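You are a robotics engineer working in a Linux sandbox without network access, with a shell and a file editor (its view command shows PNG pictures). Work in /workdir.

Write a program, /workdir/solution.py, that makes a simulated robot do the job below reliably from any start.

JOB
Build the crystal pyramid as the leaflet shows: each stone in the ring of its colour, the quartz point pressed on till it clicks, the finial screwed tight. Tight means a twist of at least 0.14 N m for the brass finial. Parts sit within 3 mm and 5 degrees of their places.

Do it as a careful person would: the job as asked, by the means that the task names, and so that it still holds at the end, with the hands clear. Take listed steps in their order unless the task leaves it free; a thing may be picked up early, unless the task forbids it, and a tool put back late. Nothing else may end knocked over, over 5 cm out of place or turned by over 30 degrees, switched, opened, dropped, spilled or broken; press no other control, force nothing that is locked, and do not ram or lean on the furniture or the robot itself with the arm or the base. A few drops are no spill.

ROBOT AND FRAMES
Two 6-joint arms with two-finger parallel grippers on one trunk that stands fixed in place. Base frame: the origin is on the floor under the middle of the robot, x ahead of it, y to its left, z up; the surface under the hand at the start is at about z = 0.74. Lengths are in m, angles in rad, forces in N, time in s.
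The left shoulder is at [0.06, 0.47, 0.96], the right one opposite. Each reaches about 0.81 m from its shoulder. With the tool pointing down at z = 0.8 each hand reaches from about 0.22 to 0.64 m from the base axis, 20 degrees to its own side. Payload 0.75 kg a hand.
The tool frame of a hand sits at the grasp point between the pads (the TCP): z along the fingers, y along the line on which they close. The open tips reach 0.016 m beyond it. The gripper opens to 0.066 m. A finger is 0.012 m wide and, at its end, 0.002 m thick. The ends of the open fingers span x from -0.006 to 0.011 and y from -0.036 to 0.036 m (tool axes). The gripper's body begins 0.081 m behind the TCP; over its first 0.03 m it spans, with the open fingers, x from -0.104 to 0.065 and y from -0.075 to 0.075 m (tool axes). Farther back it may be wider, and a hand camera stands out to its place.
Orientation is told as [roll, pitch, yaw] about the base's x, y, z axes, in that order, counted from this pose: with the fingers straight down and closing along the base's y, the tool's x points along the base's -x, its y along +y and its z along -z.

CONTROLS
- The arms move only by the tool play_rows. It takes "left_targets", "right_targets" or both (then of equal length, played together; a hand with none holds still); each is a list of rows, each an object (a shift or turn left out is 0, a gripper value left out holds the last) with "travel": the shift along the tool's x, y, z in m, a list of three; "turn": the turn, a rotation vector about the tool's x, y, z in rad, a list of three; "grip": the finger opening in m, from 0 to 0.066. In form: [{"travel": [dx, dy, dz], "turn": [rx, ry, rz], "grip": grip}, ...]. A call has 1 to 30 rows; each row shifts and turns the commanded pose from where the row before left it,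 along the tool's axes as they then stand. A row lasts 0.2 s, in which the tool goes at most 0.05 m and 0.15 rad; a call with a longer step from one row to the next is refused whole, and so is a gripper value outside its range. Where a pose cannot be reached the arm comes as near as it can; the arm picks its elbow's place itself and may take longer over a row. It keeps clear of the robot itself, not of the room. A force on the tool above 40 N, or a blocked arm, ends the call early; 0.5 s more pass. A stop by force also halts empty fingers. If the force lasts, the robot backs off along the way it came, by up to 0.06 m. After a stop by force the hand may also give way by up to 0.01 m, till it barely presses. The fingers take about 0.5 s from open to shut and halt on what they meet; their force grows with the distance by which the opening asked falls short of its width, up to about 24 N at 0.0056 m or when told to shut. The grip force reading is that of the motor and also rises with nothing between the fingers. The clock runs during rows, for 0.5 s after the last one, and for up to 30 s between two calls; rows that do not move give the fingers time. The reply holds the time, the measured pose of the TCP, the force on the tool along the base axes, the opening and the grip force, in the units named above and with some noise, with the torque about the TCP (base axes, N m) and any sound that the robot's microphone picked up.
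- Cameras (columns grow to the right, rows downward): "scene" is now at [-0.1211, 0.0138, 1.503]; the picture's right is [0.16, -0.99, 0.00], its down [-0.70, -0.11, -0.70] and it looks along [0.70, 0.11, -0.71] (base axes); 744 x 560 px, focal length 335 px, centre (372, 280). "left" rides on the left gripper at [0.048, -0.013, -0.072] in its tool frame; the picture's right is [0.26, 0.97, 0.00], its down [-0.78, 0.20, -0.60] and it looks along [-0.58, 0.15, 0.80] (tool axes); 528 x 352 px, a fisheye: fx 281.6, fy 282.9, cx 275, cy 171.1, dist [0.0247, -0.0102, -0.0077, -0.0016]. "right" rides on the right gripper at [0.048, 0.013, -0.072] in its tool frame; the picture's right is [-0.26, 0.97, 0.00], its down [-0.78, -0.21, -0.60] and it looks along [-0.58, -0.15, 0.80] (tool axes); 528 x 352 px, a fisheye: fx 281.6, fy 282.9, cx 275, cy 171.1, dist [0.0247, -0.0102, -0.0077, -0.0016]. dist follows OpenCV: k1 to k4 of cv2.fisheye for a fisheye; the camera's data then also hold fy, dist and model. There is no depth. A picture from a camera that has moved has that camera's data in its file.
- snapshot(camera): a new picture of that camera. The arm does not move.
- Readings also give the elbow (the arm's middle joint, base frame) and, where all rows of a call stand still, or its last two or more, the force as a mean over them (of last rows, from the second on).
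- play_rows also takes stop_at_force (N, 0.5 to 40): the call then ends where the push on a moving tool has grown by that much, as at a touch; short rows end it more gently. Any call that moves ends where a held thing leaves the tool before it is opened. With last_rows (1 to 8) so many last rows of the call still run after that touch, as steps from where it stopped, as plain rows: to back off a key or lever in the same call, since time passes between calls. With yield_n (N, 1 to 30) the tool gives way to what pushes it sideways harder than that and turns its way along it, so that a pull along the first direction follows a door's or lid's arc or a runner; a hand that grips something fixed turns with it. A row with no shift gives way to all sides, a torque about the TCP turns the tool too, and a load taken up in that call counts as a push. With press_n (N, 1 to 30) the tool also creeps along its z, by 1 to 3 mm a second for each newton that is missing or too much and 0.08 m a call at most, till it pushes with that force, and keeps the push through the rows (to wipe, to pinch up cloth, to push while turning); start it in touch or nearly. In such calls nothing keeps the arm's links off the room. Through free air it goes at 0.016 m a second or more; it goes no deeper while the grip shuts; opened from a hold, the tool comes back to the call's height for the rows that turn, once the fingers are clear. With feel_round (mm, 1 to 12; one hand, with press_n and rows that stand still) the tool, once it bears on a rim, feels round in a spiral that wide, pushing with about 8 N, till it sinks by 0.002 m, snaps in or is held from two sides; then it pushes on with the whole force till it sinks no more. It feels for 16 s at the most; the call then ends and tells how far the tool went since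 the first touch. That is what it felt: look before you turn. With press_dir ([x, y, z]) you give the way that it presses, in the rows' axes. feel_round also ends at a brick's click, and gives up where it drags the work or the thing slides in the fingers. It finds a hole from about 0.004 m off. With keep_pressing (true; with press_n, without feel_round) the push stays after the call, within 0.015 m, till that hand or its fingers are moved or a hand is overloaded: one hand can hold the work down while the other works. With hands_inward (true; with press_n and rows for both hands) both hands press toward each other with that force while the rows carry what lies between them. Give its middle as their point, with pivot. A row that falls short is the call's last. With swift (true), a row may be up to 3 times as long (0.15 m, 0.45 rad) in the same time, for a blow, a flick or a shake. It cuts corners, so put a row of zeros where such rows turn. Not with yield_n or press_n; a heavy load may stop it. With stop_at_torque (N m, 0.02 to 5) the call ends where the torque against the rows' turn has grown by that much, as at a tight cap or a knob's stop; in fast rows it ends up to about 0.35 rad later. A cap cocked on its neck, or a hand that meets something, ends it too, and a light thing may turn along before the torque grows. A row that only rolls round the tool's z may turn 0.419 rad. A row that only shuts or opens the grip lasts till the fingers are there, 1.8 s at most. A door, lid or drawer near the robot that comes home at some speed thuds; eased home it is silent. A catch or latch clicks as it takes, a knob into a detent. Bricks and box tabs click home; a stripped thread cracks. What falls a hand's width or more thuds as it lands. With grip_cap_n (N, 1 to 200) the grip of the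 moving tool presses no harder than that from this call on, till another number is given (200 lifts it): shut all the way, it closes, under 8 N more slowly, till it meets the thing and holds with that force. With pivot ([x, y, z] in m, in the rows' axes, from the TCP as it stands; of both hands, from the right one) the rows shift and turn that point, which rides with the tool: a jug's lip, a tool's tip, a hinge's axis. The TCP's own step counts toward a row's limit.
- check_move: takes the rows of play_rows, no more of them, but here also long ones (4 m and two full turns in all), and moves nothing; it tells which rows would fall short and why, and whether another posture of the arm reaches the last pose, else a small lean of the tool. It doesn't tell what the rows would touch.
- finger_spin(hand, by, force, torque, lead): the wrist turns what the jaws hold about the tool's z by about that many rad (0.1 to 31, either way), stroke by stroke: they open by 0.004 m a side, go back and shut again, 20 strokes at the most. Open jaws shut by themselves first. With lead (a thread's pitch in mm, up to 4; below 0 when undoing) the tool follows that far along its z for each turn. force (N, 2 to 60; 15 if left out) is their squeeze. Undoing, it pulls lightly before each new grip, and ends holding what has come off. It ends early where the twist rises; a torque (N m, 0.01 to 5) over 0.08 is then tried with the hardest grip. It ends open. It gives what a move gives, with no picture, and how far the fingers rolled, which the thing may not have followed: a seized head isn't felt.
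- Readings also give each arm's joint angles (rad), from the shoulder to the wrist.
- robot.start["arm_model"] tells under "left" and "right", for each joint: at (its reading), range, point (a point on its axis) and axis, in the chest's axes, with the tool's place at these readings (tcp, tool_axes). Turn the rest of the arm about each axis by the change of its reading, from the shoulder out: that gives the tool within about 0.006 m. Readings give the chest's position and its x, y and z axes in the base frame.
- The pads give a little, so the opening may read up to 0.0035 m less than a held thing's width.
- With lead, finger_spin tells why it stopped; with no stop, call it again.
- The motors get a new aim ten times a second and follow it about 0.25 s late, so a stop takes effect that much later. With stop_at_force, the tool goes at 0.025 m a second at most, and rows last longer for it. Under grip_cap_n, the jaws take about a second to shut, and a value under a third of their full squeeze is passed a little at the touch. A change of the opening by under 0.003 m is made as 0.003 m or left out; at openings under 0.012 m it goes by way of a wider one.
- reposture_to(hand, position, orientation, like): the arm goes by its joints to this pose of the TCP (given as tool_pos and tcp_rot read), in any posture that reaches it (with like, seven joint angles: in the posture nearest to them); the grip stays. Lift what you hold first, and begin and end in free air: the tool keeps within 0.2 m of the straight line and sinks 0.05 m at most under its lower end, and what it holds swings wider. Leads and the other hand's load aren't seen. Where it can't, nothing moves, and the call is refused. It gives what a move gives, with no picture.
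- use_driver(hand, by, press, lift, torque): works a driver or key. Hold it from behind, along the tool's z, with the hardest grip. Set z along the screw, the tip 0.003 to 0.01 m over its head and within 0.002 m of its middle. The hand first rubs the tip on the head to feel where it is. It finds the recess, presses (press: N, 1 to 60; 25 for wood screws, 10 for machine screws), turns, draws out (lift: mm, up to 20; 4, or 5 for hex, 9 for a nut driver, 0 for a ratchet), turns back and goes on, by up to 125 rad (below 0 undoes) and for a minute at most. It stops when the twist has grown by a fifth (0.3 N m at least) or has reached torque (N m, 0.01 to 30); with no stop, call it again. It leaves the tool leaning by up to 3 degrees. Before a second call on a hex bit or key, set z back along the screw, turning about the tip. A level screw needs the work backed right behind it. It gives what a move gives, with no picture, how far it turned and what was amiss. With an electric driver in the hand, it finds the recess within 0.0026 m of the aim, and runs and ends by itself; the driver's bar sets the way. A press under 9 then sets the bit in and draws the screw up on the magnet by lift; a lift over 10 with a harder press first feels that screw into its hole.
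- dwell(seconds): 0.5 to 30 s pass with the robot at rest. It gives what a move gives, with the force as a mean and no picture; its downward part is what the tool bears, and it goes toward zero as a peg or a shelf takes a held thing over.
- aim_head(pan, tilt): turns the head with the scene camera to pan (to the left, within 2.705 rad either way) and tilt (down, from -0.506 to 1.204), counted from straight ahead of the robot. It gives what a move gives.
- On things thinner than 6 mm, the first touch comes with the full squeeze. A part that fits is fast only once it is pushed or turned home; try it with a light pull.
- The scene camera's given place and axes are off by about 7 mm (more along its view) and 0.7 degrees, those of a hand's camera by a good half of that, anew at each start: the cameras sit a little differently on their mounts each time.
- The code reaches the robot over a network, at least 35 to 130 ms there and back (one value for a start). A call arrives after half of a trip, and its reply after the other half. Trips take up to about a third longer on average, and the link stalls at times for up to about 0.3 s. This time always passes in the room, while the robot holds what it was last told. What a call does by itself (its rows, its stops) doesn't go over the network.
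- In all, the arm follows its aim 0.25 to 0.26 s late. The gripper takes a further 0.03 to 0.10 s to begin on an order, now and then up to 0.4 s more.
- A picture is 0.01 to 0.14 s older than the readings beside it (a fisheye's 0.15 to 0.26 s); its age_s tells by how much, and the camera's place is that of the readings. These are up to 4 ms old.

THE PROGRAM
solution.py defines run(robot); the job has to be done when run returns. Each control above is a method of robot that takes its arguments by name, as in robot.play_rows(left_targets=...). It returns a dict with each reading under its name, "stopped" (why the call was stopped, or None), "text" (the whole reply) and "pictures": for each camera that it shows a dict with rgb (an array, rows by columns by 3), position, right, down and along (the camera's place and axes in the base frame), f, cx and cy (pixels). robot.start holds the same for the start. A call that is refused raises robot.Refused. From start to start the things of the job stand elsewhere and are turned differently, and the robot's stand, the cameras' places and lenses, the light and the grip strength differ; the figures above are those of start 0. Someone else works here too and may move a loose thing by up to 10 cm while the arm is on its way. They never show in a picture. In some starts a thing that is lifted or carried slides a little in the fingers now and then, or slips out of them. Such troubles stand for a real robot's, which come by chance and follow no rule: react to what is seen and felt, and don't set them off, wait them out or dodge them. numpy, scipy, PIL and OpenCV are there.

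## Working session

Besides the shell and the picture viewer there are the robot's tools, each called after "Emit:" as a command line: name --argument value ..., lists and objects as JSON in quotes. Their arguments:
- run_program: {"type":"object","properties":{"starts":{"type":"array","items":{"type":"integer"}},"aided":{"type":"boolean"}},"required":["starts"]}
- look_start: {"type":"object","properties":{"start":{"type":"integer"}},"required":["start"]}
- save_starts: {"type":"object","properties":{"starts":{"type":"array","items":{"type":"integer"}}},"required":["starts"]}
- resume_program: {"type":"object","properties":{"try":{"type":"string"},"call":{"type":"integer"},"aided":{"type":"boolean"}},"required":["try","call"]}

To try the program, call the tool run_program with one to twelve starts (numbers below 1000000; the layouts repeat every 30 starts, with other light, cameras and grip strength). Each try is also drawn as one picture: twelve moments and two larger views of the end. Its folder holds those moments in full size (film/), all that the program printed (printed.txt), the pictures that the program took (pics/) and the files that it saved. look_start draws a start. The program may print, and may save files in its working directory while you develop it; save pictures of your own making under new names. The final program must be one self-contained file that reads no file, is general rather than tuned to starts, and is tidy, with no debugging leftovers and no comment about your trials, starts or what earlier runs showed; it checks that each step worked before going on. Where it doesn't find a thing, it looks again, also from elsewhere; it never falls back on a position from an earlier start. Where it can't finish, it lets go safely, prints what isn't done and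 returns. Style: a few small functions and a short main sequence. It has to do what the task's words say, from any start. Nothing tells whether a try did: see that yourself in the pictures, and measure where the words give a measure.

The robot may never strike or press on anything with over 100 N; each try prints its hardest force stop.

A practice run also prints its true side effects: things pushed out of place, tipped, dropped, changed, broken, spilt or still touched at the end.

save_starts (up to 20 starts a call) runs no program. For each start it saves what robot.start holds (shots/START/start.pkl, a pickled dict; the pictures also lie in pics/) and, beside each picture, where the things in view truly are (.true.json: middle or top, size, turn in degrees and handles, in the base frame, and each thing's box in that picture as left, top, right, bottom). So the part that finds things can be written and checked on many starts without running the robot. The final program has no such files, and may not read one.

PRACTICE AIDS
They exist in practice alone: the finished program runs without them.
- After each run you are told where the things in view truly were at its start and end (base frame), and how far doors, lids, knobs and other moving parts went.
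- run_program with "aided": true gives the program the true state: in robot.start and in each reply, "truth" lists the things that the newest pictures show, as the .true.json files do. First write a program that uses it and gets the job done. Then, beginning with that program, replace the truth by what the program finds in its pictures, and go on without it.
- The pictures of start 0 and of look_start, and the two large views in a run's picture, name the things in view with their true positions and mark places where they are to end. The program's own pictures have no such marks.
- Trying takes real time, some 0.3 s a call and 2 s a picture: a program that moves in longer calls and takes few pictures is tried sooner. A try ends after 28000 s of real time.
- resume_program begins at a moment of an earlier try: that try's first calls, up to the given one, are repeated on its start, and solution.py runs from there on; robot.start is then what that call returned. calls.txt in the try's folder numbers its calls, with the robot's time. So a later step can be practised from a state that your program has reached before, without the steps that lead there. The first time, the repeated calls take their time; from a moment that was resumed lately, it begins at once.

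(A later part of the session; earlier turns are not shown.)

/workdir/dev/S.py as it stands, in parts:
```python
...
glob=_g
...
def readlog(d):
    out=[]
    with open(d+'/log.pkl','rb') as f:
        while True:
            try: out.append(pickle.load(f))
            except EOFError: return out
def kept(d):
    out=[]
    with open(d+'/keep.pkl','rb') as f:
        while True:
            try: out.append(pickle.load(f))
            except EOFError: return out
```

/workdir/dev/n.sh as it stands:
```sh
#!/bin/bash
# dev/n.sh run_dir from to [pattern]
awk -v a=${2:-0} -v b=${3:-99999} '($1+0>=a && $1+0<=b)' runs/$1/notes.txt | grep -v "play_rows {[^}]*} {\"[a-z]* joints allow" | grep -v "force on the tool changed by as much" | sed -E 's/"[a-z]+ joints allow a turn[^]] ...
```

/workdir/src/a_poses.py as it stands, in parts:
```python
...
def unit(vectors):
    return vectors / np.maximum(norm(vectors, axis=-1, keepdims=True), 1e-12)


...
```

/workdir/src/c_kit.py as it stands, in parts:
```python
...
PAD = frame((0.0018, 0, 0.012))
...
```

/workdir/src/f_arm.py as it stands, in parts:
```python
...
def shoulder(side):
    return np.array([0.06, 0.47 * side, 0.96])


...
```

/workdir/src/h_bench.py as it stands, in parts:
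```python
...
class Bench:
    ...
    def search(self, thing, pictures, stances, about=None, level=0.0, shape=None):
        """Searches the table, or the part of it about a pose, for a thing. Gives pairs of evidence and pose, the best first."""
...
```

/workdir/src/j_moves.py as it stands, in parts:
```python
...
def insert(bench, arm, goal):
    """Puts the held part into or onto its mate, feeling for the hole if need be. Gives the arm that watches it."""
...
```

```bash
cd /workdir; for s in 95 110 118; do echo "== $s";  n=$(grep -n TROUBLE runs/015_start$s/notes.txt | head -1 | cut -d: -f1); sed -n "$((n-12)),$((n))p" runs/015_start$s/notes.txt | sed -E 's/ +/ /g; s/\[ /[/g' | cut -c1-170; done; echo; n=$(grep -n TROUBLE runs/015_start92/notes.txt | head -2 | tail -1| cut -d: -f1); sed -n "232,$((n))p" runs/015_start92/notes.txt | sed -E 's/ +/ /g; s/\[ /[/g' | cut -c1-170 | grep -v "fit #.*PLINTH"; python3 dev/pv.py 015_start92 68 69 s=1.2
```

```text
== 95
 239 503 fit #53 TALL_POST q0.85 c0.95 [0.3 0.7 -0.5 15. -6.9 -0.4]
 239 503 fit #53 TALL_POST q0.87 c0.95 [0.2 0.4 -1.6 15.1 -6.6 -0.5]
 241 505 fit #54 PLINTH q0.86 c0.74 [-0. -0.1 0.3 -1. -1.6 -4.9]
 241 505 fit #54 TALL_POST q0.89 c0.95 [0.3 0.8 -1. 14.6 -6.1 -0.6]
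 241 505 fit #54 TALL_POST q0.88 c0.95 [-0. 0. -1.1 3.5 0.1 -0.5]
 243 508 touch [0.1 -0.2 1.5] z 29.86 [0.5 -0.2 1.1]
 244 509 touch MET [0.5 0.2 14.7] z 20.06 [0.1 -0.8 -2.3]
 245 528 > play_rows {'press_n': 8, 'feel_round': 4} {'the left tool went since the first touch': [0.0008, 0.0012, -0.0016]}
 245 528 pressed (8,) [3.2 -0.2 -11. ] z 9.16 [-2.9 -3. 8.5]
 249 533 fit #55 PLINTH q0.93 c0.80 [-1.9 0.9 0.6 -0.6 -4.2 19.1]
 249 533 fit #55 TALL_POST q0.26 c0.94 [0.2 -0. 0.1 1.4 -3.5 -0. ]
 249 533 in_seat tall post False
 249 533 TROUBLE the tall post does not seem to sit in its place
== 110
 448 836 fit #83 purple q0.71 c0.82 [0.2 0.7 -0.1 15.8 -8.2 0.4]
 448 836 fit #83 purple q0.79 c0.83 [0.8 1.9 -0.8 130.5 -74.2 0.5]
 450 838 fit #84 PLINTH q0.90 c0.90 [-0.4 0.4 -0.1 1.6 -0. 0.7]
 450 838 fit #84 purple q0.71 c0.83 [0.4 0.9 -0.1 23.1 -12.5 0.4]
 450 838 fit #84 purple q0.83 c0.84 [0.6 1.4 -0.1 110.8 -63.8 0.1]
 452 840 touch [0.1 1.4 -0.2] z 27.69 [-1.2 1.1 1.5]
 453 842 touch MET [2.6 -0.1 10.5] z 21.85 [1.8 -1.2 2.4]
 454 860 > play_rows {'press_n': 8, 'feel_round': 4} {'the left tool went since the first touch': [0.0016, -0.0012, -0.0067]}
 454 860 pressed (8,) [3.6 -1. -8.5] z 13.39 [-1.9 2.4 8.7]
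 458 864 fit #85 PLINTH q0.86 c0.89 [-0.6 1. 0.1 3.3 -2.2 1.2]
 458 864 fit #85 purple q0.21 c0.53 [0.9 0.5 1.1 -1.2 1.8 0. ]
 458 864 in_seat purple stone False
 458 864 TROUBLE the purple stone does not seem to sit in its place
== 118
 535 1018 fit #94 pink q0.59 c0.94 [-0.6 -0. -0.2 0.3 7.7 -0.1]
 535 1018 fit #94 pink q0.73 c0.93 [-3.1 -0.1 -0. -0.3 134.6 0.3]
 537 1020 fit #95 PLINTH q0.91 c0.89 [0.1 -0.2 0.4 0.7 1. 1.8]
 537 1020 fit #95 pink q0.79 c0.94 [0.5 0.1 0.7 -0.3 -10.1 0. ]
 537 1020 fit #95 pink q0.77 c0.93 [1. 0.1 1.4 -0.6 -102. 0.2]
 539 1022 touch [0.4 1.3 -0.7] z 27.75 [-1.5 1.7 0.2]
 540 1024 touch MET [-0.6 -1.9 12.8] z 24.74 [-2.3 1.6 -0.1]
 541 1041 > play_rows {'press_n': 8, 'feel_round': 4} {'the left tool went since the first touch': [-0.004, -0.0036, -0.0059]}
 541 1041 pressed (8,) [-3.6 -4.3 -6.6] z 18.14 [1.6 2.4 11.4]
 545 1046 fit #96 PLINTH q0.79 c0.86 [2.3 -0.6 0.5 -0.9 0.3 -12.7]
 545 1046 fit #96 pink q0.35 c0.65 [-0.4 -0.4 0.7 0.9 -1.7 -0. ]
 545 1046 in_seat pink stone False
 545 1046 TROUBLE the pink stone does not seem to sit in its place

 349 717 put_aside left 
 349 717 put_aside right 
 349 717 take_stock 
 349 717 look_around 
 376 787 look_for tall post 
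 376 787 fit #80 TALL_POST q0.86 c0.98 [0.2 0.3 0.1 -29.1 -33.8 -0. ]
 376 787 in_seat tall post False
 376 787 search tall post 0.44@[391 -615 745]L 0.36@[405 -482 747]L 0.26@[434 -465 743]L 0.26@[584 -469 752]L
 376 787 search tall post 0.03 0.61@[382 120 766] 0.19@[381 -423 771]L
 384 825 fit #82 TALL_POST q0.72 c0.82 [-0. -0.1 -3.2 -14.5 -5.7 0.3]
 384 825 fit_part tall post 
 384 825 seating tall post ideal plan(1.4 left 0)
 384 825 seating tall post plan(1.9 left -10)
 384 825 pick left tall post [-3 -3 48] [382 120 763]
 389 837 fit #83 TALL_POST q0.74 c0.95 [1.1 0.8 -0.1 32.5 -19. 12.5]
 393 848 touch [-0.7 0.5 -1.3] z 62.27 [0.2 0.1 0.8]
 394 849 touch [0.5 -0.4 1.3] z 59.84 [-1.2 0.1 1.3]
 395 850 touch [-0.7 -0.5 -1.3] z 57.27 [-1.4 3.7 0.7]
 396 851 grip 10.8
 397 853 insert left [382 120 750] 
 402 857 fit #84 TALL_POST q0.58 c0.82 [-1.1 -0.9 0. -19.8 19.4 0.1]
 402 857 fit #84 TALL_POST q0.81 c0.94 [-1.4 -1.4 -10.6 -22.8 20.5 0.5]
 404 858 fit #85 TALL_POST q0.90 c0.94 [0. -0. -0.8 -2.6 0.4 0.5]
 404 858 fit #85 TALL_POST q0.89 c0.94 [0. -0.1 -1. -2. 0.3 0.4]
 406 861 touch [-1.6 0.9 0.2] z 28.39 [-1.5 2.2 0.1]
 407 863 touch MET [1.6 -3.1 21. ] z 26.24 [-0.6 0.5 2.5]
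 408 877 > play_rows {'press_n': 8, 'feel_round': 4} {'the left tool went since the first touch': [0.0073, 0.0088, -0.006]}
 408 877 pressed (8,) [7.9 8.4 -5.9] z 20.38 [-5.4 9. 10.3]
 410 879 fit #86 TALL_POST q0.16 c0.63 [0.6 0.6 -0.2 4.3 -3. -0.3]
 410 879 fit #86 TALL_POST q0.48 c0.39 [-9.7 -9.6 -4. -76.4 75.1 0.5]
 412 881 fit #87 TALL_POST q0.45 c0.53 [-0.4 -0.4 0.6 -1.1 0.3 -0.2]
 412 881 fit #87 TALL_POST q0.55 c0.45 [-1.7 -1.6 -6.4 10.3 -12.3 -0.3]
 414 883 touch [-0.6 -0.4 0.3] z 28.83 [0.6 -0.7 0.7]
 415 886 touch MET [2.5 -1. 5.7] z 11.17 [-1.2 1.3 2.3]
 419 891 fit #88 TALL_POST q0.45 c0.57 [0.1 0.7 0. -0.2 10.7 0. ]
 419 891 in_seat tall post False
 419 891 TROUBLE the tall post does not seem to sit in its place
```

View /tmp/v.png

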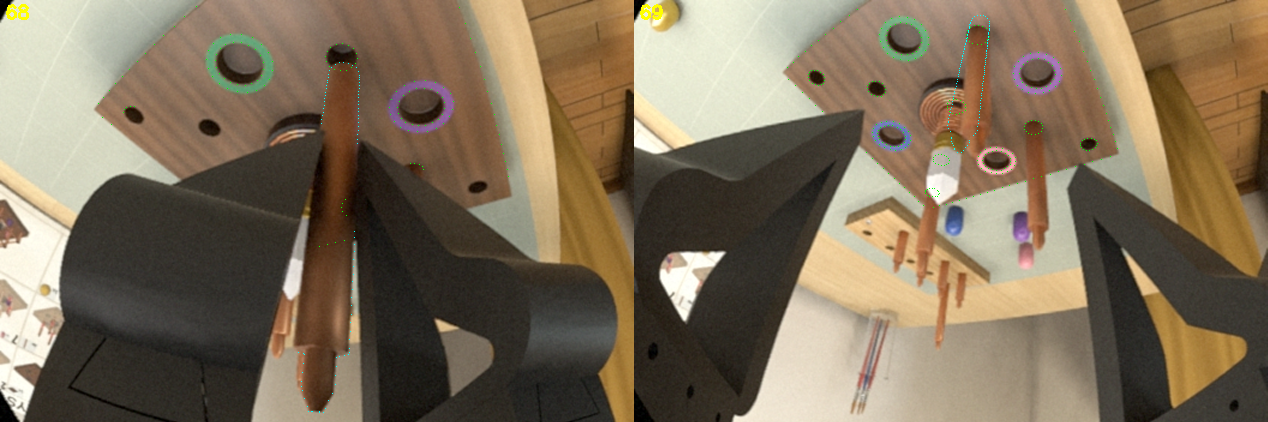

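```bash
cd /workdir; cat > dev/ins.py <<'E'
"""ins.py runprefix : one line for each insertion"""
import sys,glob,re
for d in sorted(glob.glob('/workdir/runs/%s_start*'%sys.argv[1])):
    name=None; cur=None
    for l in open(d+'/notes.txt'):
        w=l.split()
        if len(w)<3: continue
        t=re.sub(r' +',' ',' '.join(w[2:])).replace('[ ','[').replace(' ]',']')
        if w[2]=='fit_part': name=' '.join(w[3:])
        if w[2]=='insert': cur=[d.split('start')[1],w[0],name[:7],w[3][0]]
        elif cur is not None:
            if w[2]=='touch':
                m=re.match(r'touch (MET)? ?\[(\S+) (\S+) (\S+)\] z (\S+) \[(\S+) (\S+) (\S+)\]',t)
                if m[1]: cur.append('T(%s,%s z%.0f F%.0f)'%(m[2],m[3],float(m[5]),float(m[8])))
                elif float(m[4])>3 or 0: cur.append('t(z%.0f)'%float(m[5]))
                t0=int(w[1])
            if w[2]=='pressed':
                m=re.search(r'\[(\S+) (\S+) (\S+)\] z (\S+)',t); cur.append('P(%s,%s z%.0f %ds)'%(m[1],m[2],float(m[4]),int(w[1])-t0))
            if w[2]=='in_seat' or w[2]=='TROUBLE':
                cur.append(w[-1] if w[2]=='in_seat' else t[8:50]); print(*cur); cur=None
E
python3 dev/ins.py 015 > /tmp/ins.txt; wc -l /tmp/ins.txt; for k in spindle disc coil "tall po" "short p"; do grep " $k " /tmp/ins.txt | cut -c1-130; done
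```

```text
156 /tmp/ins.txt
103 117 spindle l T(-0.3,-0.4 z9 F3) True
106 163 spindle l T(1.3,0. z24 F-1) P(-1.,1.5 z7 19s) True
110 180 spindle l T(0.2,-0.2 z9 F2) True
114 131 spindle l T(1.1,-0.1 z10 F3) True
118 232 spindle l T(0.3,0. z11 F2) True
90 137 spindle l T(0.,-0.3 z9 F2) True
91 166 spindle l T(0.8,0.7 z25 F-1) P(-0.7,-1.3 z9 5s) True
92 132 spindle l T(0.6,-1.8 z10 F4) True
95 134 spindle l T(0.4,-0.8 z11 F2) True
99 63 spindle l T(0.2,-0.8 z10 F4) True
103 144 disc l T(0.1,-0.3 z25 F-1) True
106 192 disc l T(-0.3,-0.9 z26 F3) True
110 206 disc l T(-0.3,0.1 z26 F1) True
114 158 disc r T(0.9,0.7 z26 F-0) True
118 256 disc l T(0.5,-0.5 z25 F3) True
90 164 disc l T(0.1,0.3 z25 F1) True
91 216 disc l T(-0.3,-0.3 z27 F-0) True
92 208 disc l T(0.8,-0.6 z26 F4) True
95 160 disc l T(-0.1,-0.7 z27 F1) True
99 115 disc l T(0.2,-0.7 z26 F2) True
103 169 coil l t(z35) True
106 217 coil l T(0.8,-1.3 z36 F-1) True
110 231 coil l T(0.1,-0.1 z35 F1) True
114 181 coil l T(0.7,0.2 z36 F3) True
118 280 coil l T(1.,-0.9 z36 F4) True
90 189 coil l t(z35) True
91 264 coil l T(-0.4,0.6 z35 F1) True
92 233 coil l T(1.6,-0.2 z36 F4) True
95 184 coil l T(1.5,-1.5 z36 F2) True
99 140 coil l T(-1.5,-0.7 z36 F3) True
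103 273 tall po l T(0.,-0.7 z10 F4) True
103 300 tall po l T(1.4,-1.2 z10 F5) True
103 327 tall po l T(0.4,0.2 z10 F-0) True
103 353 tall po l T(1.4,-1.1 z25 F-2) P(2.1,-1.1 z15 4s) True
110 281 tall po l T(0.3,0.2 z10 F-0) True
110 306 tall po l T(0.3,0.1 z10 F1) True
110 332 tall po l T(-0.4,-1.5 z10 F1) True
110 359 tall po l T(1.2,-1.2 z10 F3) True
114 230 tall po l T(0.4,0.5 z11 F0) True
114 253 tall po l T(-0.4,0.1 z11 F-0) True
114 280 tall po l T(0.2,-0.9 z10 F6) True
114 309 tall po l T(1.4,-1.3 z25 F-2) P(-0.5,2.5 z9 19s) True
118 354 tall po l T(0.8,0.1 z10 F2) True
118 404 tall po l T(0.1,-1.1 z27 F-0) P(0.7,-0.1 z10 4s) True
118 432 tall po l T(0.,-1.1 z11 F0) True
118 456 tall po l T(-0.5,-1.6 z26 F2) P(2.8,-4.8 z13 10s) True
90 235 tall po l T(0.4,-1.2 z10 F1) True
90 263 tall po l T(1.7,-0.6 z9 F3) True
90 289 tall po l T(0.3,1.6 z20 F-2) P(1.5,-0.4 z7 18s) True
90 316 tall po l T(-0.4,-0.1 z11 F-1) True
92 283 tall po l T(0.2,-0.8 z11 F4) True
92 307 tall po l T(1.7,-1.1 z10 F3) True
92 334 tall po l T(1.3,0.3 z25 F1) P(-1.8,1.5 z8 18s) False
92 397 tall po l T(1.6,-3.1 z26 F2) P(7.9,8.4 z20 14s) T(2.5,-1. z11 F2) False
95 234 tall po l T(0.5,0.2 z20 F-2) P(3.2,-0.2 z9 19s) False
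95 287 tall po l T(0.8,-0.9 z11 F4) True
95 312 tall po l T(-0.5,-0.5 z11 F-1) True
95 339 tall po l T(0.8,-0.6 z11 F-0) True
95 365 tall po l T(0.8,-2. z27 F-1) P(0.1,-2.2 z26 18s) T(1.2,-0.3 z11 F2) True
99 212 tall po l T(2.2,-2.7 z27 F3) P(9.9,1.5 z25 12s) T(0.8,-0.3 z10 F4) True
99 245 tall po l T(1.7,-0.8 z26 F2) P(-1.1,2.9 z9 12s) True
99 274 tall po l T(0.8,-0.8 z10 F3) True
99 301 tall po l T(0.6,0.5 z11 F3) True
103 545 short p l T(0.8,-0.2 z10 F5) True
103 568 short p l T(-1.5,1.4 z20 F-4) P(0.8,-1.6 z8 18s) True
103 595 short p l T(0.5,0.9 z10 F-0) True
103 623 short p l T(-0.3,-0.2 z10 F2) True
110 580 short p l T(0.7,0.1 z11 F5) True
110 608 short p l T(0.1,0.3 z11 F-0) True
110 636 short p l T(0.7,0. z10 F5) True
110 664 short p l T(0.3,-0. z23 F-3) P(-2.5,3.2 z8 18s) True
114 442 short p l T(0.3,-0.5 z26 F-2) P(0.4,2.3 z11 18s) True
114 471 short p l T(0.1,-0. z12 F-1) True
114 499 short p l T(1.2,-0.6 z25 F5) P(0.1,0.4 z10 5s) True
114 526 short p l T(-0.2,0.2 z11 F2) True
118 696 short p l T(1.4,-0.4 z11 F5) True
118 722 short p l T(0.3,-0.1 z10 F4) True
118 748 short p l T(2.8,-1.8 z27 F4) P(-2.9,2.1 z10 9s) True
118 776 short p l T(0.4,0.1 z10 F3) True
90 495 short p l T(0.8,-0.5 z10 F5) True
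90 518 short p l T(-0.7,2. z25 F0) P(-5.3,2.3 z22 17s) T(1.,-0.7 z8 F4) True
90 552 short p l T(1.1,0.8 z8 F2) True
90 579 short p l t(z9) True
95 508 short p l T(0.6,-0.7 z28 F0) P(-1.4,1.2 z10 12s) True
95 535 short p l T(0.1,0.5 z11 F-1) True
95 558 short p l T(-0.5,-0.8 z12 F6) True
95 584 short p l T(0.9,-0.7 z13 F-0) True
99 460 short p l T(0.6,-0.3 z10 F4) True
99 488 short p l T(0.3,0.3 z22 F-2) P(0.5,-0.6 z10 19s) True
99 515 short p l T(0.4,-0.3 z10 F2) True
99 542 short p l T(0.5,-0.4 z10 F3) True
```

```bash
cd /workdir; for k in "blue st" "pink st" "purple " "green s" "tie fra" pyramid; do grep " $k " /tmp/ins.txt | cut -c1-170; done
```

```text
103 380 blue st l the blue stone has slipped out of the fing
103 425 blue st l T(1.2,-0.1 z25 F6) P(-1.4,0. z17 7s) True
110 385 blue st l T(-0.2,-0.4 z25 F-1) P(0.2,0.8 z16 3s) True
114 336 blue st l T(0.4,-0.5 z17 F5) True
118 482 blue st l T(1.,-0.7 z17 F4) True
90 342 blue st l T(0.9,0.4 z19 F0) True
95 399 blue st l T(-0.9,-0.1 z19 F2) True
99 329 blue st l T(0.2,-0.4 z26 F0) P(-1.7,2.2 z17 7s) True
103 454 pink st l T(0.5,0.2 z18 F3) True
110 414 pink st l T(-0.6,0.5 z27 F1) P(1.7,-7.5 z18 6s) True
114 363 pink st l T(-0.4,-0.5 z19 F3) True
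118 530 pink st l T(-0.6,-1.9 z25 F-0) P(-3.6,-4.3 z18 17s) False
118 616 pink st l T(0.,0.5 z18 F3) True
90 368 pink st l T(-0.3,1.4 z20 F-4) True
95 425 pink st l T(-0.2,-1. z21 F-2) True
99 378 pink st l T(0.6,0.8 z19 F-0) True
103 482 purple  l T(-0.,-3. z24 F3) P(-2.,1.8 z22 17s) T(0.9,-2.6 z22 F4) P(-2.,4.4 z15 13s) True
110 443 purple  l T(2.6,-0.1 z22 F2) P(3.6,-1. z13 18s) False
110 527 purple  l T(0.3,-0.6 z17 F3) True
114 389 purple  l T(-0.,-0.3 z17 F-0) True
118 643 purple  l T(0.1,-0.9 z17 F4) True
90 419 purple  l T(0.3,0.2 z15 F4) True
95 452 purple  l T(0.1,0.9 z26 F-1) P(-1.9,2.1 z18 17s) True
99 405 purple  l T(0.7,-1.5 z26 F2) P(-1.9,4.3 z19 11s) True
103 519 green s l T(-0.2,0.2 z17 F-1) True
110 554 green s l T(-0.2,0.1 z18 F6) True
114 416 green s l T(0.4,-0.4 z17 F3) True
118 670 green s l T(0.8,0.7 z19 F3) True
90 468 green s l T(-0.1,0.4 z23 F-1) P(-3.4,3.7 z16 18s) True
95 480 green s l T(0.1,-0.5 z20 F3) True
99 432 green s l T(0.4,-0.2 z18 F5) True
103 652 tie fra r the tie frame has slipped out of the finge
103 696 tie fra r the tie frame has slipped out of the finge
103 742 tie fra r T(0.7,1.4 z60 F1) True
110 715 tie fra l T(1.,-0.5 z61 F1) True
114 552 tie fra r t(z63) True
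118 822 tie fra l t(z61) True
90 605 tie fra r t(z60) True
95 612 tie fra r T(0.7,2.1 z62 F3) True
99 590 tie fra l T(0.9,-1.1 z61 F4) True
103 771 pyramid r t(z131) T(-0.,1. z114 F3) True
110 762 pyramid l T(0.,-0.1 z113 F1) True
114 579 pyramid l t(z111) True
118 917 pyramid l T(1.4,-1. z110 F1) True
90 634 pyramid r T(0.2,0. z110 F-3) True
95 641 pyramid r T(-1.3,-1.7 z126 F-2) P(2.2,2.5 z114 18s) True
99 621 pyramid l T(0.9,-0.6 z110 F3) True
```

```bash
cd /workdir; N=16 dev/n.sh 015_start110 414 432 | cut -c1-150;  python3 dev/pv.py 015_start110 79 80 81 83 84 85 s=3 box=420 c=3
```

```text
 414 766 insert left [398 144 756] 
 420 783 fit #79 PLINTH q0.92 c0.92 [-1.2 -0.7 0.1 0.8 -1.2 -2.7]
 420 783 fit #79 pink q0.76 c0.96 [-0.2 0.9 0.4 24.7 0.9 0.3]
 420 783 fit #79 pink q0.82 c0.96 [-0.2 1.9 0.4 88.3 1.6 0.7]
 422 785 fit #80 PLINTH q0.89 c0.92 [0.4 -0.6 -0.5 -0.5 -1.6 -1.6]
 422 785 fit #80 pink q0.76 c0.95 [-0.3 1. -0. 29. 1.6 0.7]
 422 785 fit #80 pink q0.74 c0.95 [-0.1 0.4 -0.4 20.2 0.7 0.3]
 424 787 touch [-0.5 -0.1 0.4] z 27.81 [0.4 -0.7 2. ]
 425 788 touch MET [-0.6 0.5 16.1] z 27.07 [-1.3 4.1 0.7]
 426 794 > play_rows {'press_n': 8, 'feel_round': 4} {'the left tool went since the first touch': [0.0005, -0.006, -0.0065]}
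 426 794 pressed (8,) [1.7 -7.5 -8.7] z 18.36 [0.3 -2.1 3.7]
 430 798 fit #81 PLINTH q0.88 c0.90 [-0.2 0.6 0.2 0.5 -2.2 2.6]
 430 798 fit #81 pink q0.52 c0.97 [0.2 2.9 -2.3 -6. 0.2 -0. ]
 430 798 in_seat pink stone True
 430 798 fit_part purple stone 
 430 798 seating purple stone ideal plan(4.2 left 20)
```

View /tmp/v.png

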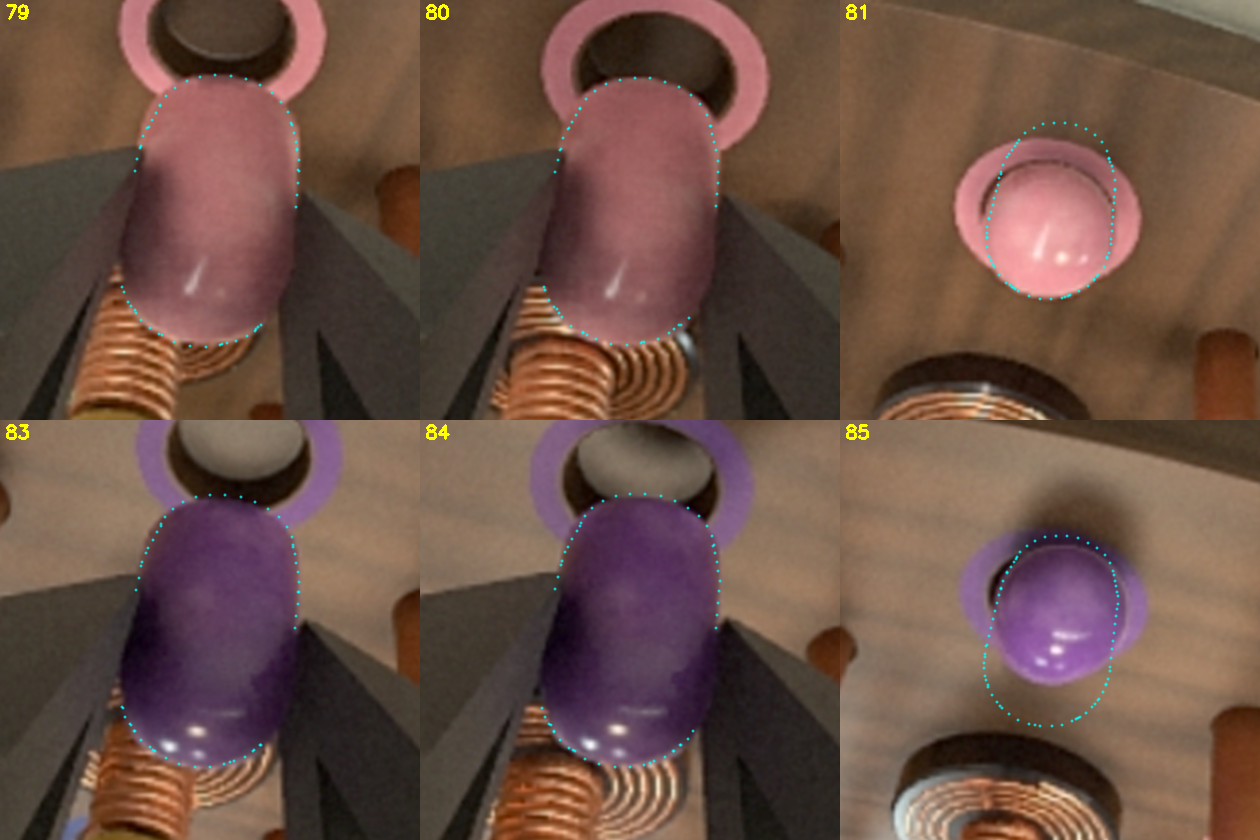

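```bash
cd /workdir; cat > /tmp/a.py <<'E'
import sys; sys.path.insert(0,'dev')
from S import *
import re
from plot import plot
rows=[]
for d in sorted(glob.glob('runs/015_start*')):
    K=[k for k in kept(d) if k[0]=='plumb']; L={l[0]:l for l in readlog(d)}
    ins=[l.split() for l in open('/tmp/ins.txt') if l.split()[0]==d.split('start')[1]]
    for w in ins:
        if w[2] not in('spindle','tall','short','blue','pink','purple','green'): continue
        n0=int(w[1]); T=[k for k in K if k[1]>n0 and k[6]][:2]
        if 'slipped' in w or T[0][7]: continue
        a,b=T; out=unit((a[4][:3,3]-shoulder(1))*(1,1,0)); tan=np.cross((0,0,1),out)
        m=(a[4]@PAD-a[3]@PAD)[:3,3]*1e3; m2=(b[4]@PAD-b[3]@PAD)[:3,3]*1e3
        deep=m2[2]-5
        F0=np.array(L[a[1]][3]['left_ft_force']); F1=np.array(L[b[1]][3]['left_ft_force'])
        rows.append((w[2],deep,m@out,m@tan,m[2],m2@out,m2@tan,*(F1-F0)@np.array([out,tan,(0,0,1)]).T,norm((a[4][:3,3]-shoulder(1))[:2]),w[0],w[1]))
for grp in (('spindle','tall','short'),('blue','pink','purple','green')):
    R=[r for r in rows if r[0] in grp]; A=np.array([r[1:11] for r in R],float)
    ok=A[:,0]<4
    print(grp,ok.sum(),len(ok),'ok mean',A[ok].mean(0),'sd',A[ok].std(0))
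    for r in R:
        if r[1]>=4: print(r[0],r[-2:],np.array(r[1:11]))
E
python3 /tmp/a.py
```

```text
('spindle', 'tall', 'short') 50 71 ok mean [ 0.24 -0.19  0.04 -0.16  0.53  0.06 -0.25 -0.17  1.41  0.46] sd [0.79 0.85 0.54 0.83 0.59 0.57 1.85 0.82 2.14 0.06]
tall ('103', '353') [15.2  -0.22 -0.05  0.16  1.74  0.37 -1.83  0.42 -3.    0.53]
short ('103', '568') [ 9.87 -2.38 -0.53 -1.68 -2.02 -0.46  7.54 -0.59 -3.9   0.37]
spindle ('106', '163') [13.84  1.15 -0.27  0.86  0.8   1.08  0.41 -0.45 -1.2   0.47]
short ('110', '664') [13.01 -0.21  0.97 -0.27  0.3   0.16  3.06 -0.11 -4.4   0.33]
tall ('114', '309') [15.1   0.49  0.41 -0.5   1.92  0.22  1.32  0.33 -2.6   0.4 ]
short ('114', '442') [15.39 -0.98 -0.98 -0.53  0.55  0.    2.24  0.12 -4.    0.46]
short ('114', '499') [14.56  0.42 -0.63  0.54  1.32  0.16 -2.41 -0.25  5.3   0.46]
tall ('118', '404') [15.71 -1.03 -0.36  0.19  0.7  -0.88  1.38 -0.3  -0.9   0.48]
tall ('118', '456') [15.37 -0.98  0.26 -0.34  0.26 -1.63  2.15 -2.14  1.8   0.37]
short ('118', '748') [16.59 -1.68 -0.05 -0.86  3.2  -0.79  4.83  0.39  4.2   0.46]
tall ('90', '289') [10.    0.12 -0.52  0.01 -1.25  1.1   2.17  0.39 -3.2   0.51]
short ('90', '518') [14.76  0.54  0.43  1.24 -2.04  0.49 -2.11  0.41 -0.3   0.39]
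spindle ('91', '166') [14.83 -0.44  0.61  0.22  0.07  1.02 -0.14 -1.41 -2.    0.46]
tall ('92', '334') [14.57 -0.82 -0.34 -0.77  0.65  1.18  0.47  0.52 -0.8   0.48]
tall ('92', '397') [16.05 -1.7  -0.56  0.2   3.4  -0.87  1.87 -0.47  2.4   0.47]
tall ('95', '234') [ 9.7   0.21 -0.04  1.5   0.13  0.48  0.23 -0.68 -3.4   0.54]
tall ('95', '365') [16.55  0.02 -0.68 -0.32  2.11 -0.32  2.63 -0.87 -1.4   0.5 ]
short ('95', '508') [17.98 -0.54  0.05 -0.68  0.87  0.02 -8.68  0.74 -0.6   0.58]
tall ('99', '212') [16.37  2.47  0.44  1.23  3.42 -0.76  0.45 -0.41  1.9   0.46]
tall ('99', '245') [15.8   0.02 -0.12  0.09  1.89  0.18 -0.72 -0.55  2.3   0.41]
short ('99', '488') [11.75 -1.01 -0.9  -1.16  0.17  0.43  3.65  0.94 -2.9   0.42]
('blue', 'pink', 'purple', 'green') 19 30 ok mean [ 1.31 -0.18  0.02  0.01  0.18  0.11 -0.15 -0.23  1.14  0.45] sd [0.95 0.78 0.62 0.81 0.52 0.54 2.34 0.73 2.28 0.05]
blue ('103', '425') [ 8.93  1.31  0.92  1.65  0.89  0.78 -0.35 -0.08  5.1   0.52]
purple ('103', '482') [ 8.09 -0.34  1.01  1.14  2.53 -1.54  2.36  0.46  2.2   0.45]
blue ('110', '385') [ 8.01  0.51  0.39  0.67  0.09 -0.42  2.04 -1.08 -1.8   0.38]
pink ('110', '414') [11.12 -0.26 -0.39  0.36 -0.77 -0.05 -4.56  2.26 -1.3   0.47]
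purple ('110', '443') [ 5.5  -0.67  1.25 -0.16  2.21  1.35  3.77 -0.28  0.9   0.48]
pink ('118', '530') [ 7.83 -0.5   1.23 -0.66  0.68 -1.83 -0.57 -0.57 -0.3   0.46]
green ('90', '468') [ 7.22  1.95 -1.26  2.87 -0.41  0.16 -0.21 -0.34 -1.    0.55]
pink ('95', '425') [ 4.02  0.53  0.09  0.07  0.59 -0.8  -0.81 -1.02 -2.6   0.52]
purple ('95', '452') [ 9.83 -0.3  -0.2  -0.61 -0.57  0.69 -0.65 -0.89 -1.2   0.43]
blue ('99', '329') [ 8.73  0.   -0.04  1.88  0.37 -0.15 -3.96  0.85  2.3   0.46]
purple ('99', '405') [ 8.58 -0.59 -0.65 -0.62  1.42 -0.9   3.42  1.88  1.8   0.37]
```

```bash
cd /workdir; N=60 dev/n.sh 015_start110 762 2000 "touch|spin|in_seat.*False|TROUBLE|PYRAMID|pressed|insert|fit_part" | cut -c1-150; cat runs/015_start110/printed.txt; grep -h -B1 "in_seat" runs/015_start*/notes.txt | grep -v "^--" | awk '/fit #/{f=$0} /in_seat/{if(f!="")print f,$NF; f=""}' | sed -E 's/ +/ /g; s/\[ /[/g' | cut -d' ' -f4- > /tmp/seat.txt; for k in blue pink purple green; do grep " $k " /tmp/seat.txt; done | cut -c1-80 | sort -k4 | head -24
```

```text
 762 1426 insert left [397 203 850] 
 769 1446 fit #138 PYRAMID q0.77 c0.81 [-0.9 0.2 0. 6.6 6.7 2.8]
 769 1446 fit #138 PYRAMID q0.80 c0.82 [0.8 0.1 -4.3 0.9 0.5 -6.8]
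 771 1449 fit #139 PYRAMID q0.76 c0.84 [-0.9 0.2 0.1 5.7 7.4 3.4]
 771 1449 fit #139 PYRAMID q0.71 c0.80 [-1.5 -1. 3.4 -9.3 11.6 -6.9]
 773 1452 touch [-0.1 0.2 -0.2] z 125.17 [-0.2 -0.3 -0.5]
 774 1454 touch MET [0. -0.1 7.6] z 112.92 [-0.5 0.3 0.7]
 778 1458 fit #140 PYRAMID q0.75 c0.80 [-0.6 -1. -0. -3.4 -0.5 1.6]
 778 1458 fit_part finial 
 786 1479 touch [0.1 0.1 -0.2] z 17.84 [0.7 0.7 1.5]
 787 1480 touch [-0.5 -0.7 -0.1] z 12.93 [0.3 -0.4 0.8]
 796 1496 touch MET [1.7 1. 6.2] z 2.19 [-0.9 -0.3 0.3]
 809 1518 touch [-0. 0.3 -1.5] z 16.54 [0. 0.5 1.4]
 810 1519 touch [0.7 -1. 1.1] z 14.15 [1.5 -0.3 1.4]
 811 1520 touch [-0.9 1.4 -1.8] z 11.21 [1.7 0.3 1.4]
 813 1523 insert left [397 205 915] 
 816 1530 fit #145 PYRAMID q0.80 c0.83 [-0.8 -0.7 -0.1 -1.3 -3.1 6.5]
 818 1532 fit #146 PYRAMID q0.84 c0.93 [-0.3 -0.8 0.2 0.3 -4.3 2.6]
 820 1534 touch [-0.2 0.7 -0.2] z 188.12 [0.2 1.3 0.2]
 821 1536 touch MET [0.8 -1.6 11.8] z 182.1 [-0.5 0.4 -0.2]
 822 1598 > finger_spin {'by': 31} {'fingers rolled': 20.42, 'strokes': 7}
 824 1675 > finger_spin {'by': 31} {'stopped': 'the twist at the wrist rose to the torque asked for', 'fingers rolled': 18.099, 'strokes': 8}
 836 1696 in_seat tall post False
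 836 1696 in_seat pink stone False
 836 1696 in_seat short post False
 836 1696 fit #152 PYRAMID q0.54 c0.96 [-0.9 0.9 0.2 -16.4 -9. -74.2]
 836 1696 in_seat pyramid frame False
Trouble: the purple stone does not seem to sit in its place.
Not done: tall post, pink stone, short post, pyramid frame.
fit #85 purple q0.21 c0.53 [0.9 0.5 1.1 -1.2 1.8 0. ] False
fit #92 blue q0.27 c0.27 [-0. -0.7 -0.1 1.7 -0.2 -0. ] False
fit #152 pink q0.31 c0.80 [0.5 -0. -0.3 -0.2 1.3 0. ] False
fit #96 pink q0.35 c0.65 [-0.4 -0.4 0.7 0.9 -1.7 -0. ] False
fit #96 purple q0.38 c0.96 [-2.2 -0.2 2. 1. -4.8 0. ] False
fit #107 pink q0.39 c0.83 [0.9 -1.1 0.4 2. 1.7 -0. ] False
fit #81 pink q0.52 c0.97 [0.2 2.9 -2.3 -6. 0.2 -0. ] True
fit #90 blue q0.60 c0.97 [-0.7 1. 0.4 -2.2 -2.5 -0. ] True
fit #136 green q0.65 c0.78 [0.2 0.1 1.6 0.2 0.6 -0. ] True
fit #152 blue q0.65 c0.95 [0.5 -0.6 0.7 1.2 0.9 -0. ] True
fit #75 pink q0.67 c0.97 [-0.7 0.7 0.4 -1.1 -1.5 -0. ] True
fit #94 pink q0.68 c0.97 [-1.3 -0.2 0.6 0.4 -2.8 -0. ] True
fit #120 pink q0.69 c0.94 [-0.7 0.7 1.2 -0.8 -1. -0. ] True
fit #177 purple q0.71 c0.86 [-0.7 0.1 0.8 -0.2 -0.8 0. ] True
fit #136 pink q0.72 c0.86 [-0.6 -0.4 1.2 0.7 -1.1 0. ] True
fit #120 purple q0.74 c0.97 [0.4 -0.3 0.2 0.6 -0.9 -0. ] True
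fit #178 pink q0.76 c0.95 [-0.5 0.1 0.7 -0.4 -1.1 -0. ] True
fit #81 green q0.76 c0.97 [-0.2 0.9 1.1 -2. 0. 0. ] True
fit #112 green q0.76 c0.97 [0.6 0.3 0.1 0.3 1.6 -0. ] True
fit #79 purple q0.77 c0.97 [0.1 -1. 0.4 1.6 1. -0. ] True
fit #89 green q0.78 c0.97 [0.3 -0.4 0.1 1.2 0.9 0. ] True
fit #177 blue q0.79 c0.83 [-0.3 -0. 0.8 0.1 -0.6 -0. ] True
fit #152 purple q0.79 c0.87 [-1.7 -0.9 0.4 1.7 -3.9 0. ] True
fit #136 purple q0.79 c0.92 [-1. -0.3 0.6 0.1 -1.7 -0. ] True
```

```bash
cd /workdir; python3 - <<'E'
import cv2
im=cv2.imread('runs/015_start110/film.png'); print(im.shape)
import glob
f=sorted(glob.glob('runs/015_start110/pics/*left.png'),key=lambda f:int(f.split('/')[-1].split('_')[0]))[-6:]
import numpy as np
I=[cv2.imread(x) for x in f]; cv2.imwrite('/tmp/v.png',np.vstack([np.hstack(I[:3]),np.hstack(I[3:])]))
E
```

```text
(1000, 1280, 3)
```

View /tmp/v.png

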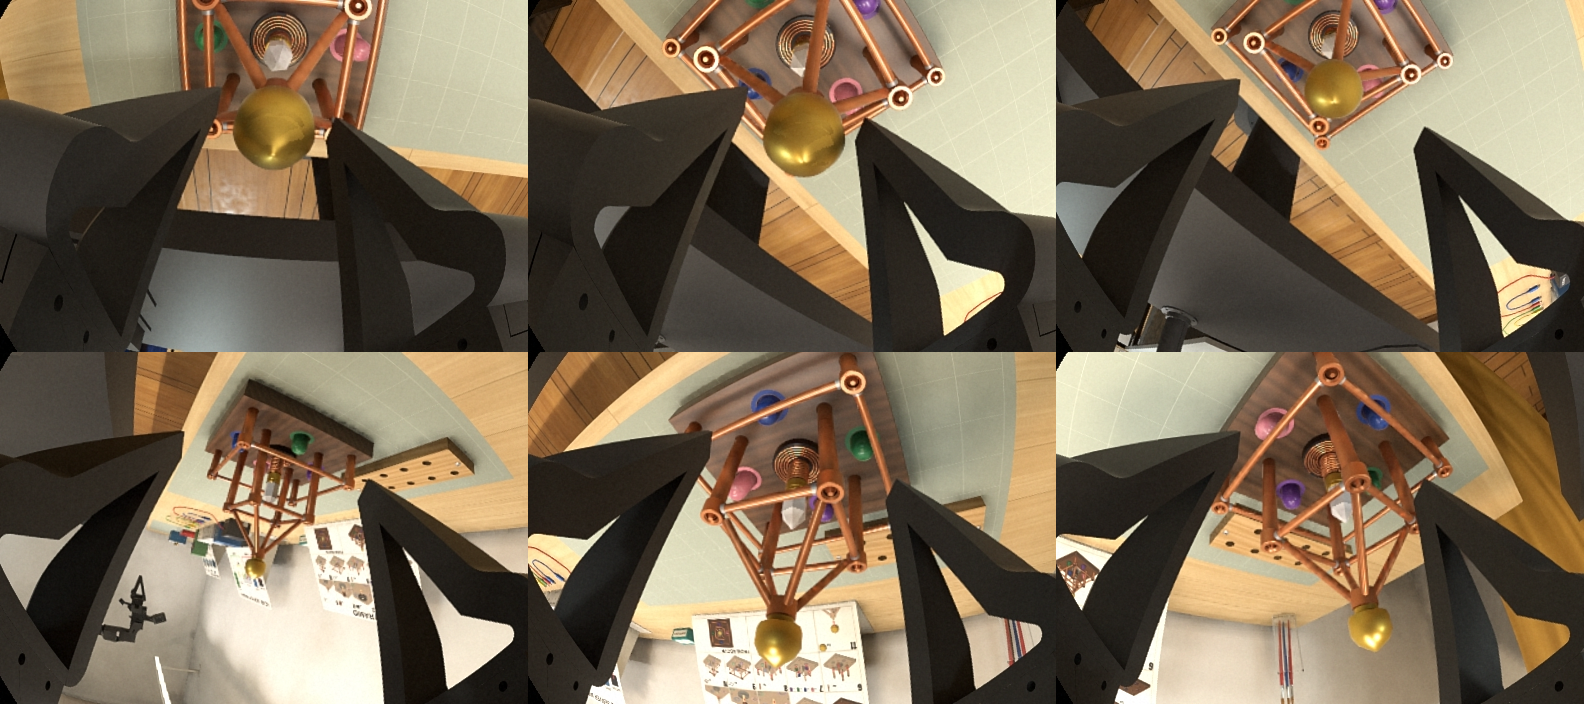

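```bash
cd /workdir; cat > /tmp/a.py <<'E'
import sys; sys.path.insert(0,'dev')
from S import *
for s,n in ((110,425),(110,453),(95,244),(118,540),(114,346)):
    L={l[0]:l for l in readlog(f'runs/015_start{s}')}
    d=L[n][3]; p=L[n-1][3]
    print(s,n,len(L[n][2].get('left_targets',[])),round(d['t']-p['t'],2),{k:v for k,v in d.items() if not k.startswith(('right','chest','head','left_joint','left_elbow','text'))}, p.get('left_tool_pos'),p.get('left_ft_force'))
K=kept('runs/015_start99'); st=[k for k in K if k[0]=='state' and k[2]=='inspect'][0][4]; pickle.dump(st,open('/tmp/st.pkl','wb'))
E
python3 /tmp/a.py; sed -n 1,60p dev/dry.py
```

```text
110 425 7 1.1 {'stopped': "stopped in row 3 (left hand): the force on the tool changed by as much as was asked; the commanded pose now lies on the row's line, as far along as the tool got", 't': 788.5, 'left_tool_pos': [0.3919, 0.1508, 0.8034], 'left_tcp_rot': [0.03, -0.426, 1.618], 'left_ft_force': [-1.3, 4.1, 0.7], 'left_torque': [-0.08, -0.09, -0.04], 'left_width': 0.0179, 'left_gripper_force': 32.9, "left joints allow a turn about the tool's z of": [5.585, -0.349], 'stopped in row 3 (left hand)': "the force on the tool changed by as much as was asked; the commanded pose now lies on the row's line, as far along as the tool got"} [0.392, 0.1503, 0.8041] [0.4, -0.7, 2.0]
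110 453 7 1.5 {'stopped': "stopped in row 5 (left hand): the force on the tool changed by as much as was asked; the commanded pose now lies on the row's line, as far along as the tool got", 't': 841.6, 'left_tool_pos': [0.4595, 0.2109, 0.8004], 'left_tcp_rot': [-0.027, -0.543, -3.089], 'left_ft_force': [1.8, -1.2, 2.4], 'left_torque': [-0.07, -0.07, 0.05], 'left_width': 0.0183, 'left_gripper_force': 32.5, "left joints allow a turn about the tool's z of": [0.349, -5.585], 'stopped in row 5 (left hand)': "the force on the tool changed by as much as was asked; the commanded pose now lies on the row's line, as far along as the tool got"} [0.4572, 0.2123, 0.8063] [-1.2, 1.1, 1.5]
95 244 10 1.5 {'stopped': "stopped in row 5 (left hand): the force on the tool changed by as much as was asked; the commanded pose now lies on the row's line, as far along as the tool got", 't': 509.4, 'left_tool_pos': [0.3942, 0.0432, 0.8264], 'left_tcp_rot': [0.067, 0.143, 2.74], 'left_ft_force': [0.1, -0.8, -2.3], 'left_torque': [-0.19, -0.18, -0.02], 'left_width': 0.0107, 'left_gripper_force': 32.6, "left joints allow a turn about the tool's z of": [0.349, -5.585], 'stopped in row 5 (left hand)': "the force on the tool changed by as much as was asked; the commanded pose now lies on the row's line, as far along as the tool got"} [0.3937, 0.0428, 0.8362] [0.5, -0.2, 1.1]
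118 540 6 1.3 {'stopped': "stopped in row 4 (left hand): the force on the tool changed by as much as was asked; the commanded pose now lies on the row's line, as far along as the tool got", 't': 1023.6, 'left_tool_pos': [0.4174, 0.1872, 0.7967], 'left_tcp_rot': [0.005, -0.483, 1.492], 'left_ft_force': [-2.3, 1.6, -0.1], 'left_torque': [-0.08, -0.06, -0.05], 'left_width': 0.0185, 'left_gripper_force': 33.1, "left joints allow a turn about the tool's z of": [5.411, -0.524], 'stopped in row 4 (left hand)': "the force on the tool changed by as much as was asked; the commanded pose now lies on the row's line, as far along as the tool got"} [0.4184, 0.1903, 0.7997] [-1.5, 1.7, 0.2]
114 346 2 1.0 {'stopped': None, 't': 719.4, 'left_tool_pos': [0.2936, 0.1428, 0.799], 'left_tcp_rot': [0.002, -0.368, -0.023], 'left_ft_force': [-1.5, 1.5, 0.8], 'left_torque': [0.08, 0.03, 0.01], 'left_width': 0.0186, 'left_gripper_force': 32.7, "left joints allow a turn about the tool's z of": [4.538, -1.396]} [0.2939, 0.1428, 0.8045] [0.9, -0.2, 2.4]
import sys; sys.path.insert(0,'/workdir/dev')
from S import *
class R: pass
def mk(L,offsets=None):
    r=R(); r.start=readlog('/workdir/runs/010_start30')[0][3]; b=Bench(r); b.mat,b.clutter,poses=L[:3]
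    c=b.clutter; b.clutter=np.r_[OWN_BODY,c[c[:,0]>0.2]]; b.arms[0].left_bound=max(b.mat[2,1]+0.27,0.6)
    for t,p in zip([b.plinth,b.rack]+b.parts,poses): t.pose=p
    if len(L)>3:
        for a,o in zip(b.arms,L[3]): a.offsets=o
    return b
def tilt(plan): return '%d%s'%(round(np.degrees(np.arcsin(-plan.grasp[2,0]))),'' )
def clear(b,P,plan,route,out):
    parts,res=P.in_the_way(plan,route)
    for p in parts: out.append('<'+p.name[:3]); fer(b,p,out,res); out[-1]+='>'
def fer(b,p,out,res=()):
    P=Planner(b,p,np.inf if res else 4,res); f=P.ferrying()
    if not f.arm: out.append('F-INF'+str(p.pose[:2,3])); return False
    clear(b,P,f,[f.goal],out) if not res else 0
    out.append('F%s%.1f/%s'%(f.arm.name[0],f.cost,tilt(f))); p.pose=f.goal; return True
def dry(b):
    P=Planner(b,b.plinth,4); pl=P.sliding(b.arms[0]); out=[]
    if pl.arm: clear(b,P,pl,pl.goal[3:],out); b.put(b.plinth,pl.goal[-1]); out.append('S%.1f/%s'%(pl.cost,tilt(pl)))
    else: out.append('NOSLIDE')
    out.append('r=%.2f %s'%(norm((b.plinth.pose[:3,3]-shoulder(1))[:2]),b.plinth.pose[:2,3]))
    for p in b.parts:
        out.append('|'+p.name[:2]); ideal=Planner(b,p).seating(True).cost
        for patience in (4.5,6,8,50):
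            pl=Planner(b,p).seating()
            if pl.cost<ideal+patience or not fer(b,p,out): break
        out.append('%s%.1f/%s'%('R' if pl.arm and pl.arm.side<0 else '',pl.cost,tilt(pl) if pl.arm else '')); p.fitted=True; b.put(b.plinth,b.plinth.pose)
    return ' '.join(out).replace(' |','|')
def topview(b,extra=(),out=None,sc=900):
    im=np.full((int(.75*sc),int(1.3*sc),3),255,'u1'); f=lambda P:np.c_[(0.7-P[:,1])*sc,(0.85-P[:,0])*sc].astype(int)
    cv2.polylines(im,[f(b.mat)],True,(0,160,0),1)
    for s in (1,-1):
        for r in (0.48,0.58): cv2.circle(im,tuple(f(shoulder(s)[None])[0].tolist()),int(r*sc),(220,220,220),1)
    for P,c in [(b.clutter,(120,120,120))]+[(t.skin,(0,0,200) if t in b.parts else (0,90,150)) for t in b.things()]+[(e,(255,120,0)) for e in extra]:
        for u,v in f(P): cv2.circle(im,(int(u),int(v)),0,c,-1)
    for t in b.parts:
        if t.pose is not None and t.shape not in RACKED: cv2.putText(im,t.name[:3],tuple(f(t.pose[None,:3,3])[0].tolist()),0,0.45,(0,0,0),1)
    if out: cv2.imwrite(out,im)
    return im
if __name__=='__main__':
    LAY=pickle.load(open(sys.argv[1],'rb')); keys=list(LAY)[int(sys.argv[2])::2] if len(sys.argv)==3 else [k for k in LAY if str(k%30) in sys.argv[3:]][int(sys.argv[2])::2]
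    for s in keys: t0=time.time(); print(s%30,dry(mk(LAY[s])),round(time.time()-t0),flush=True)
```

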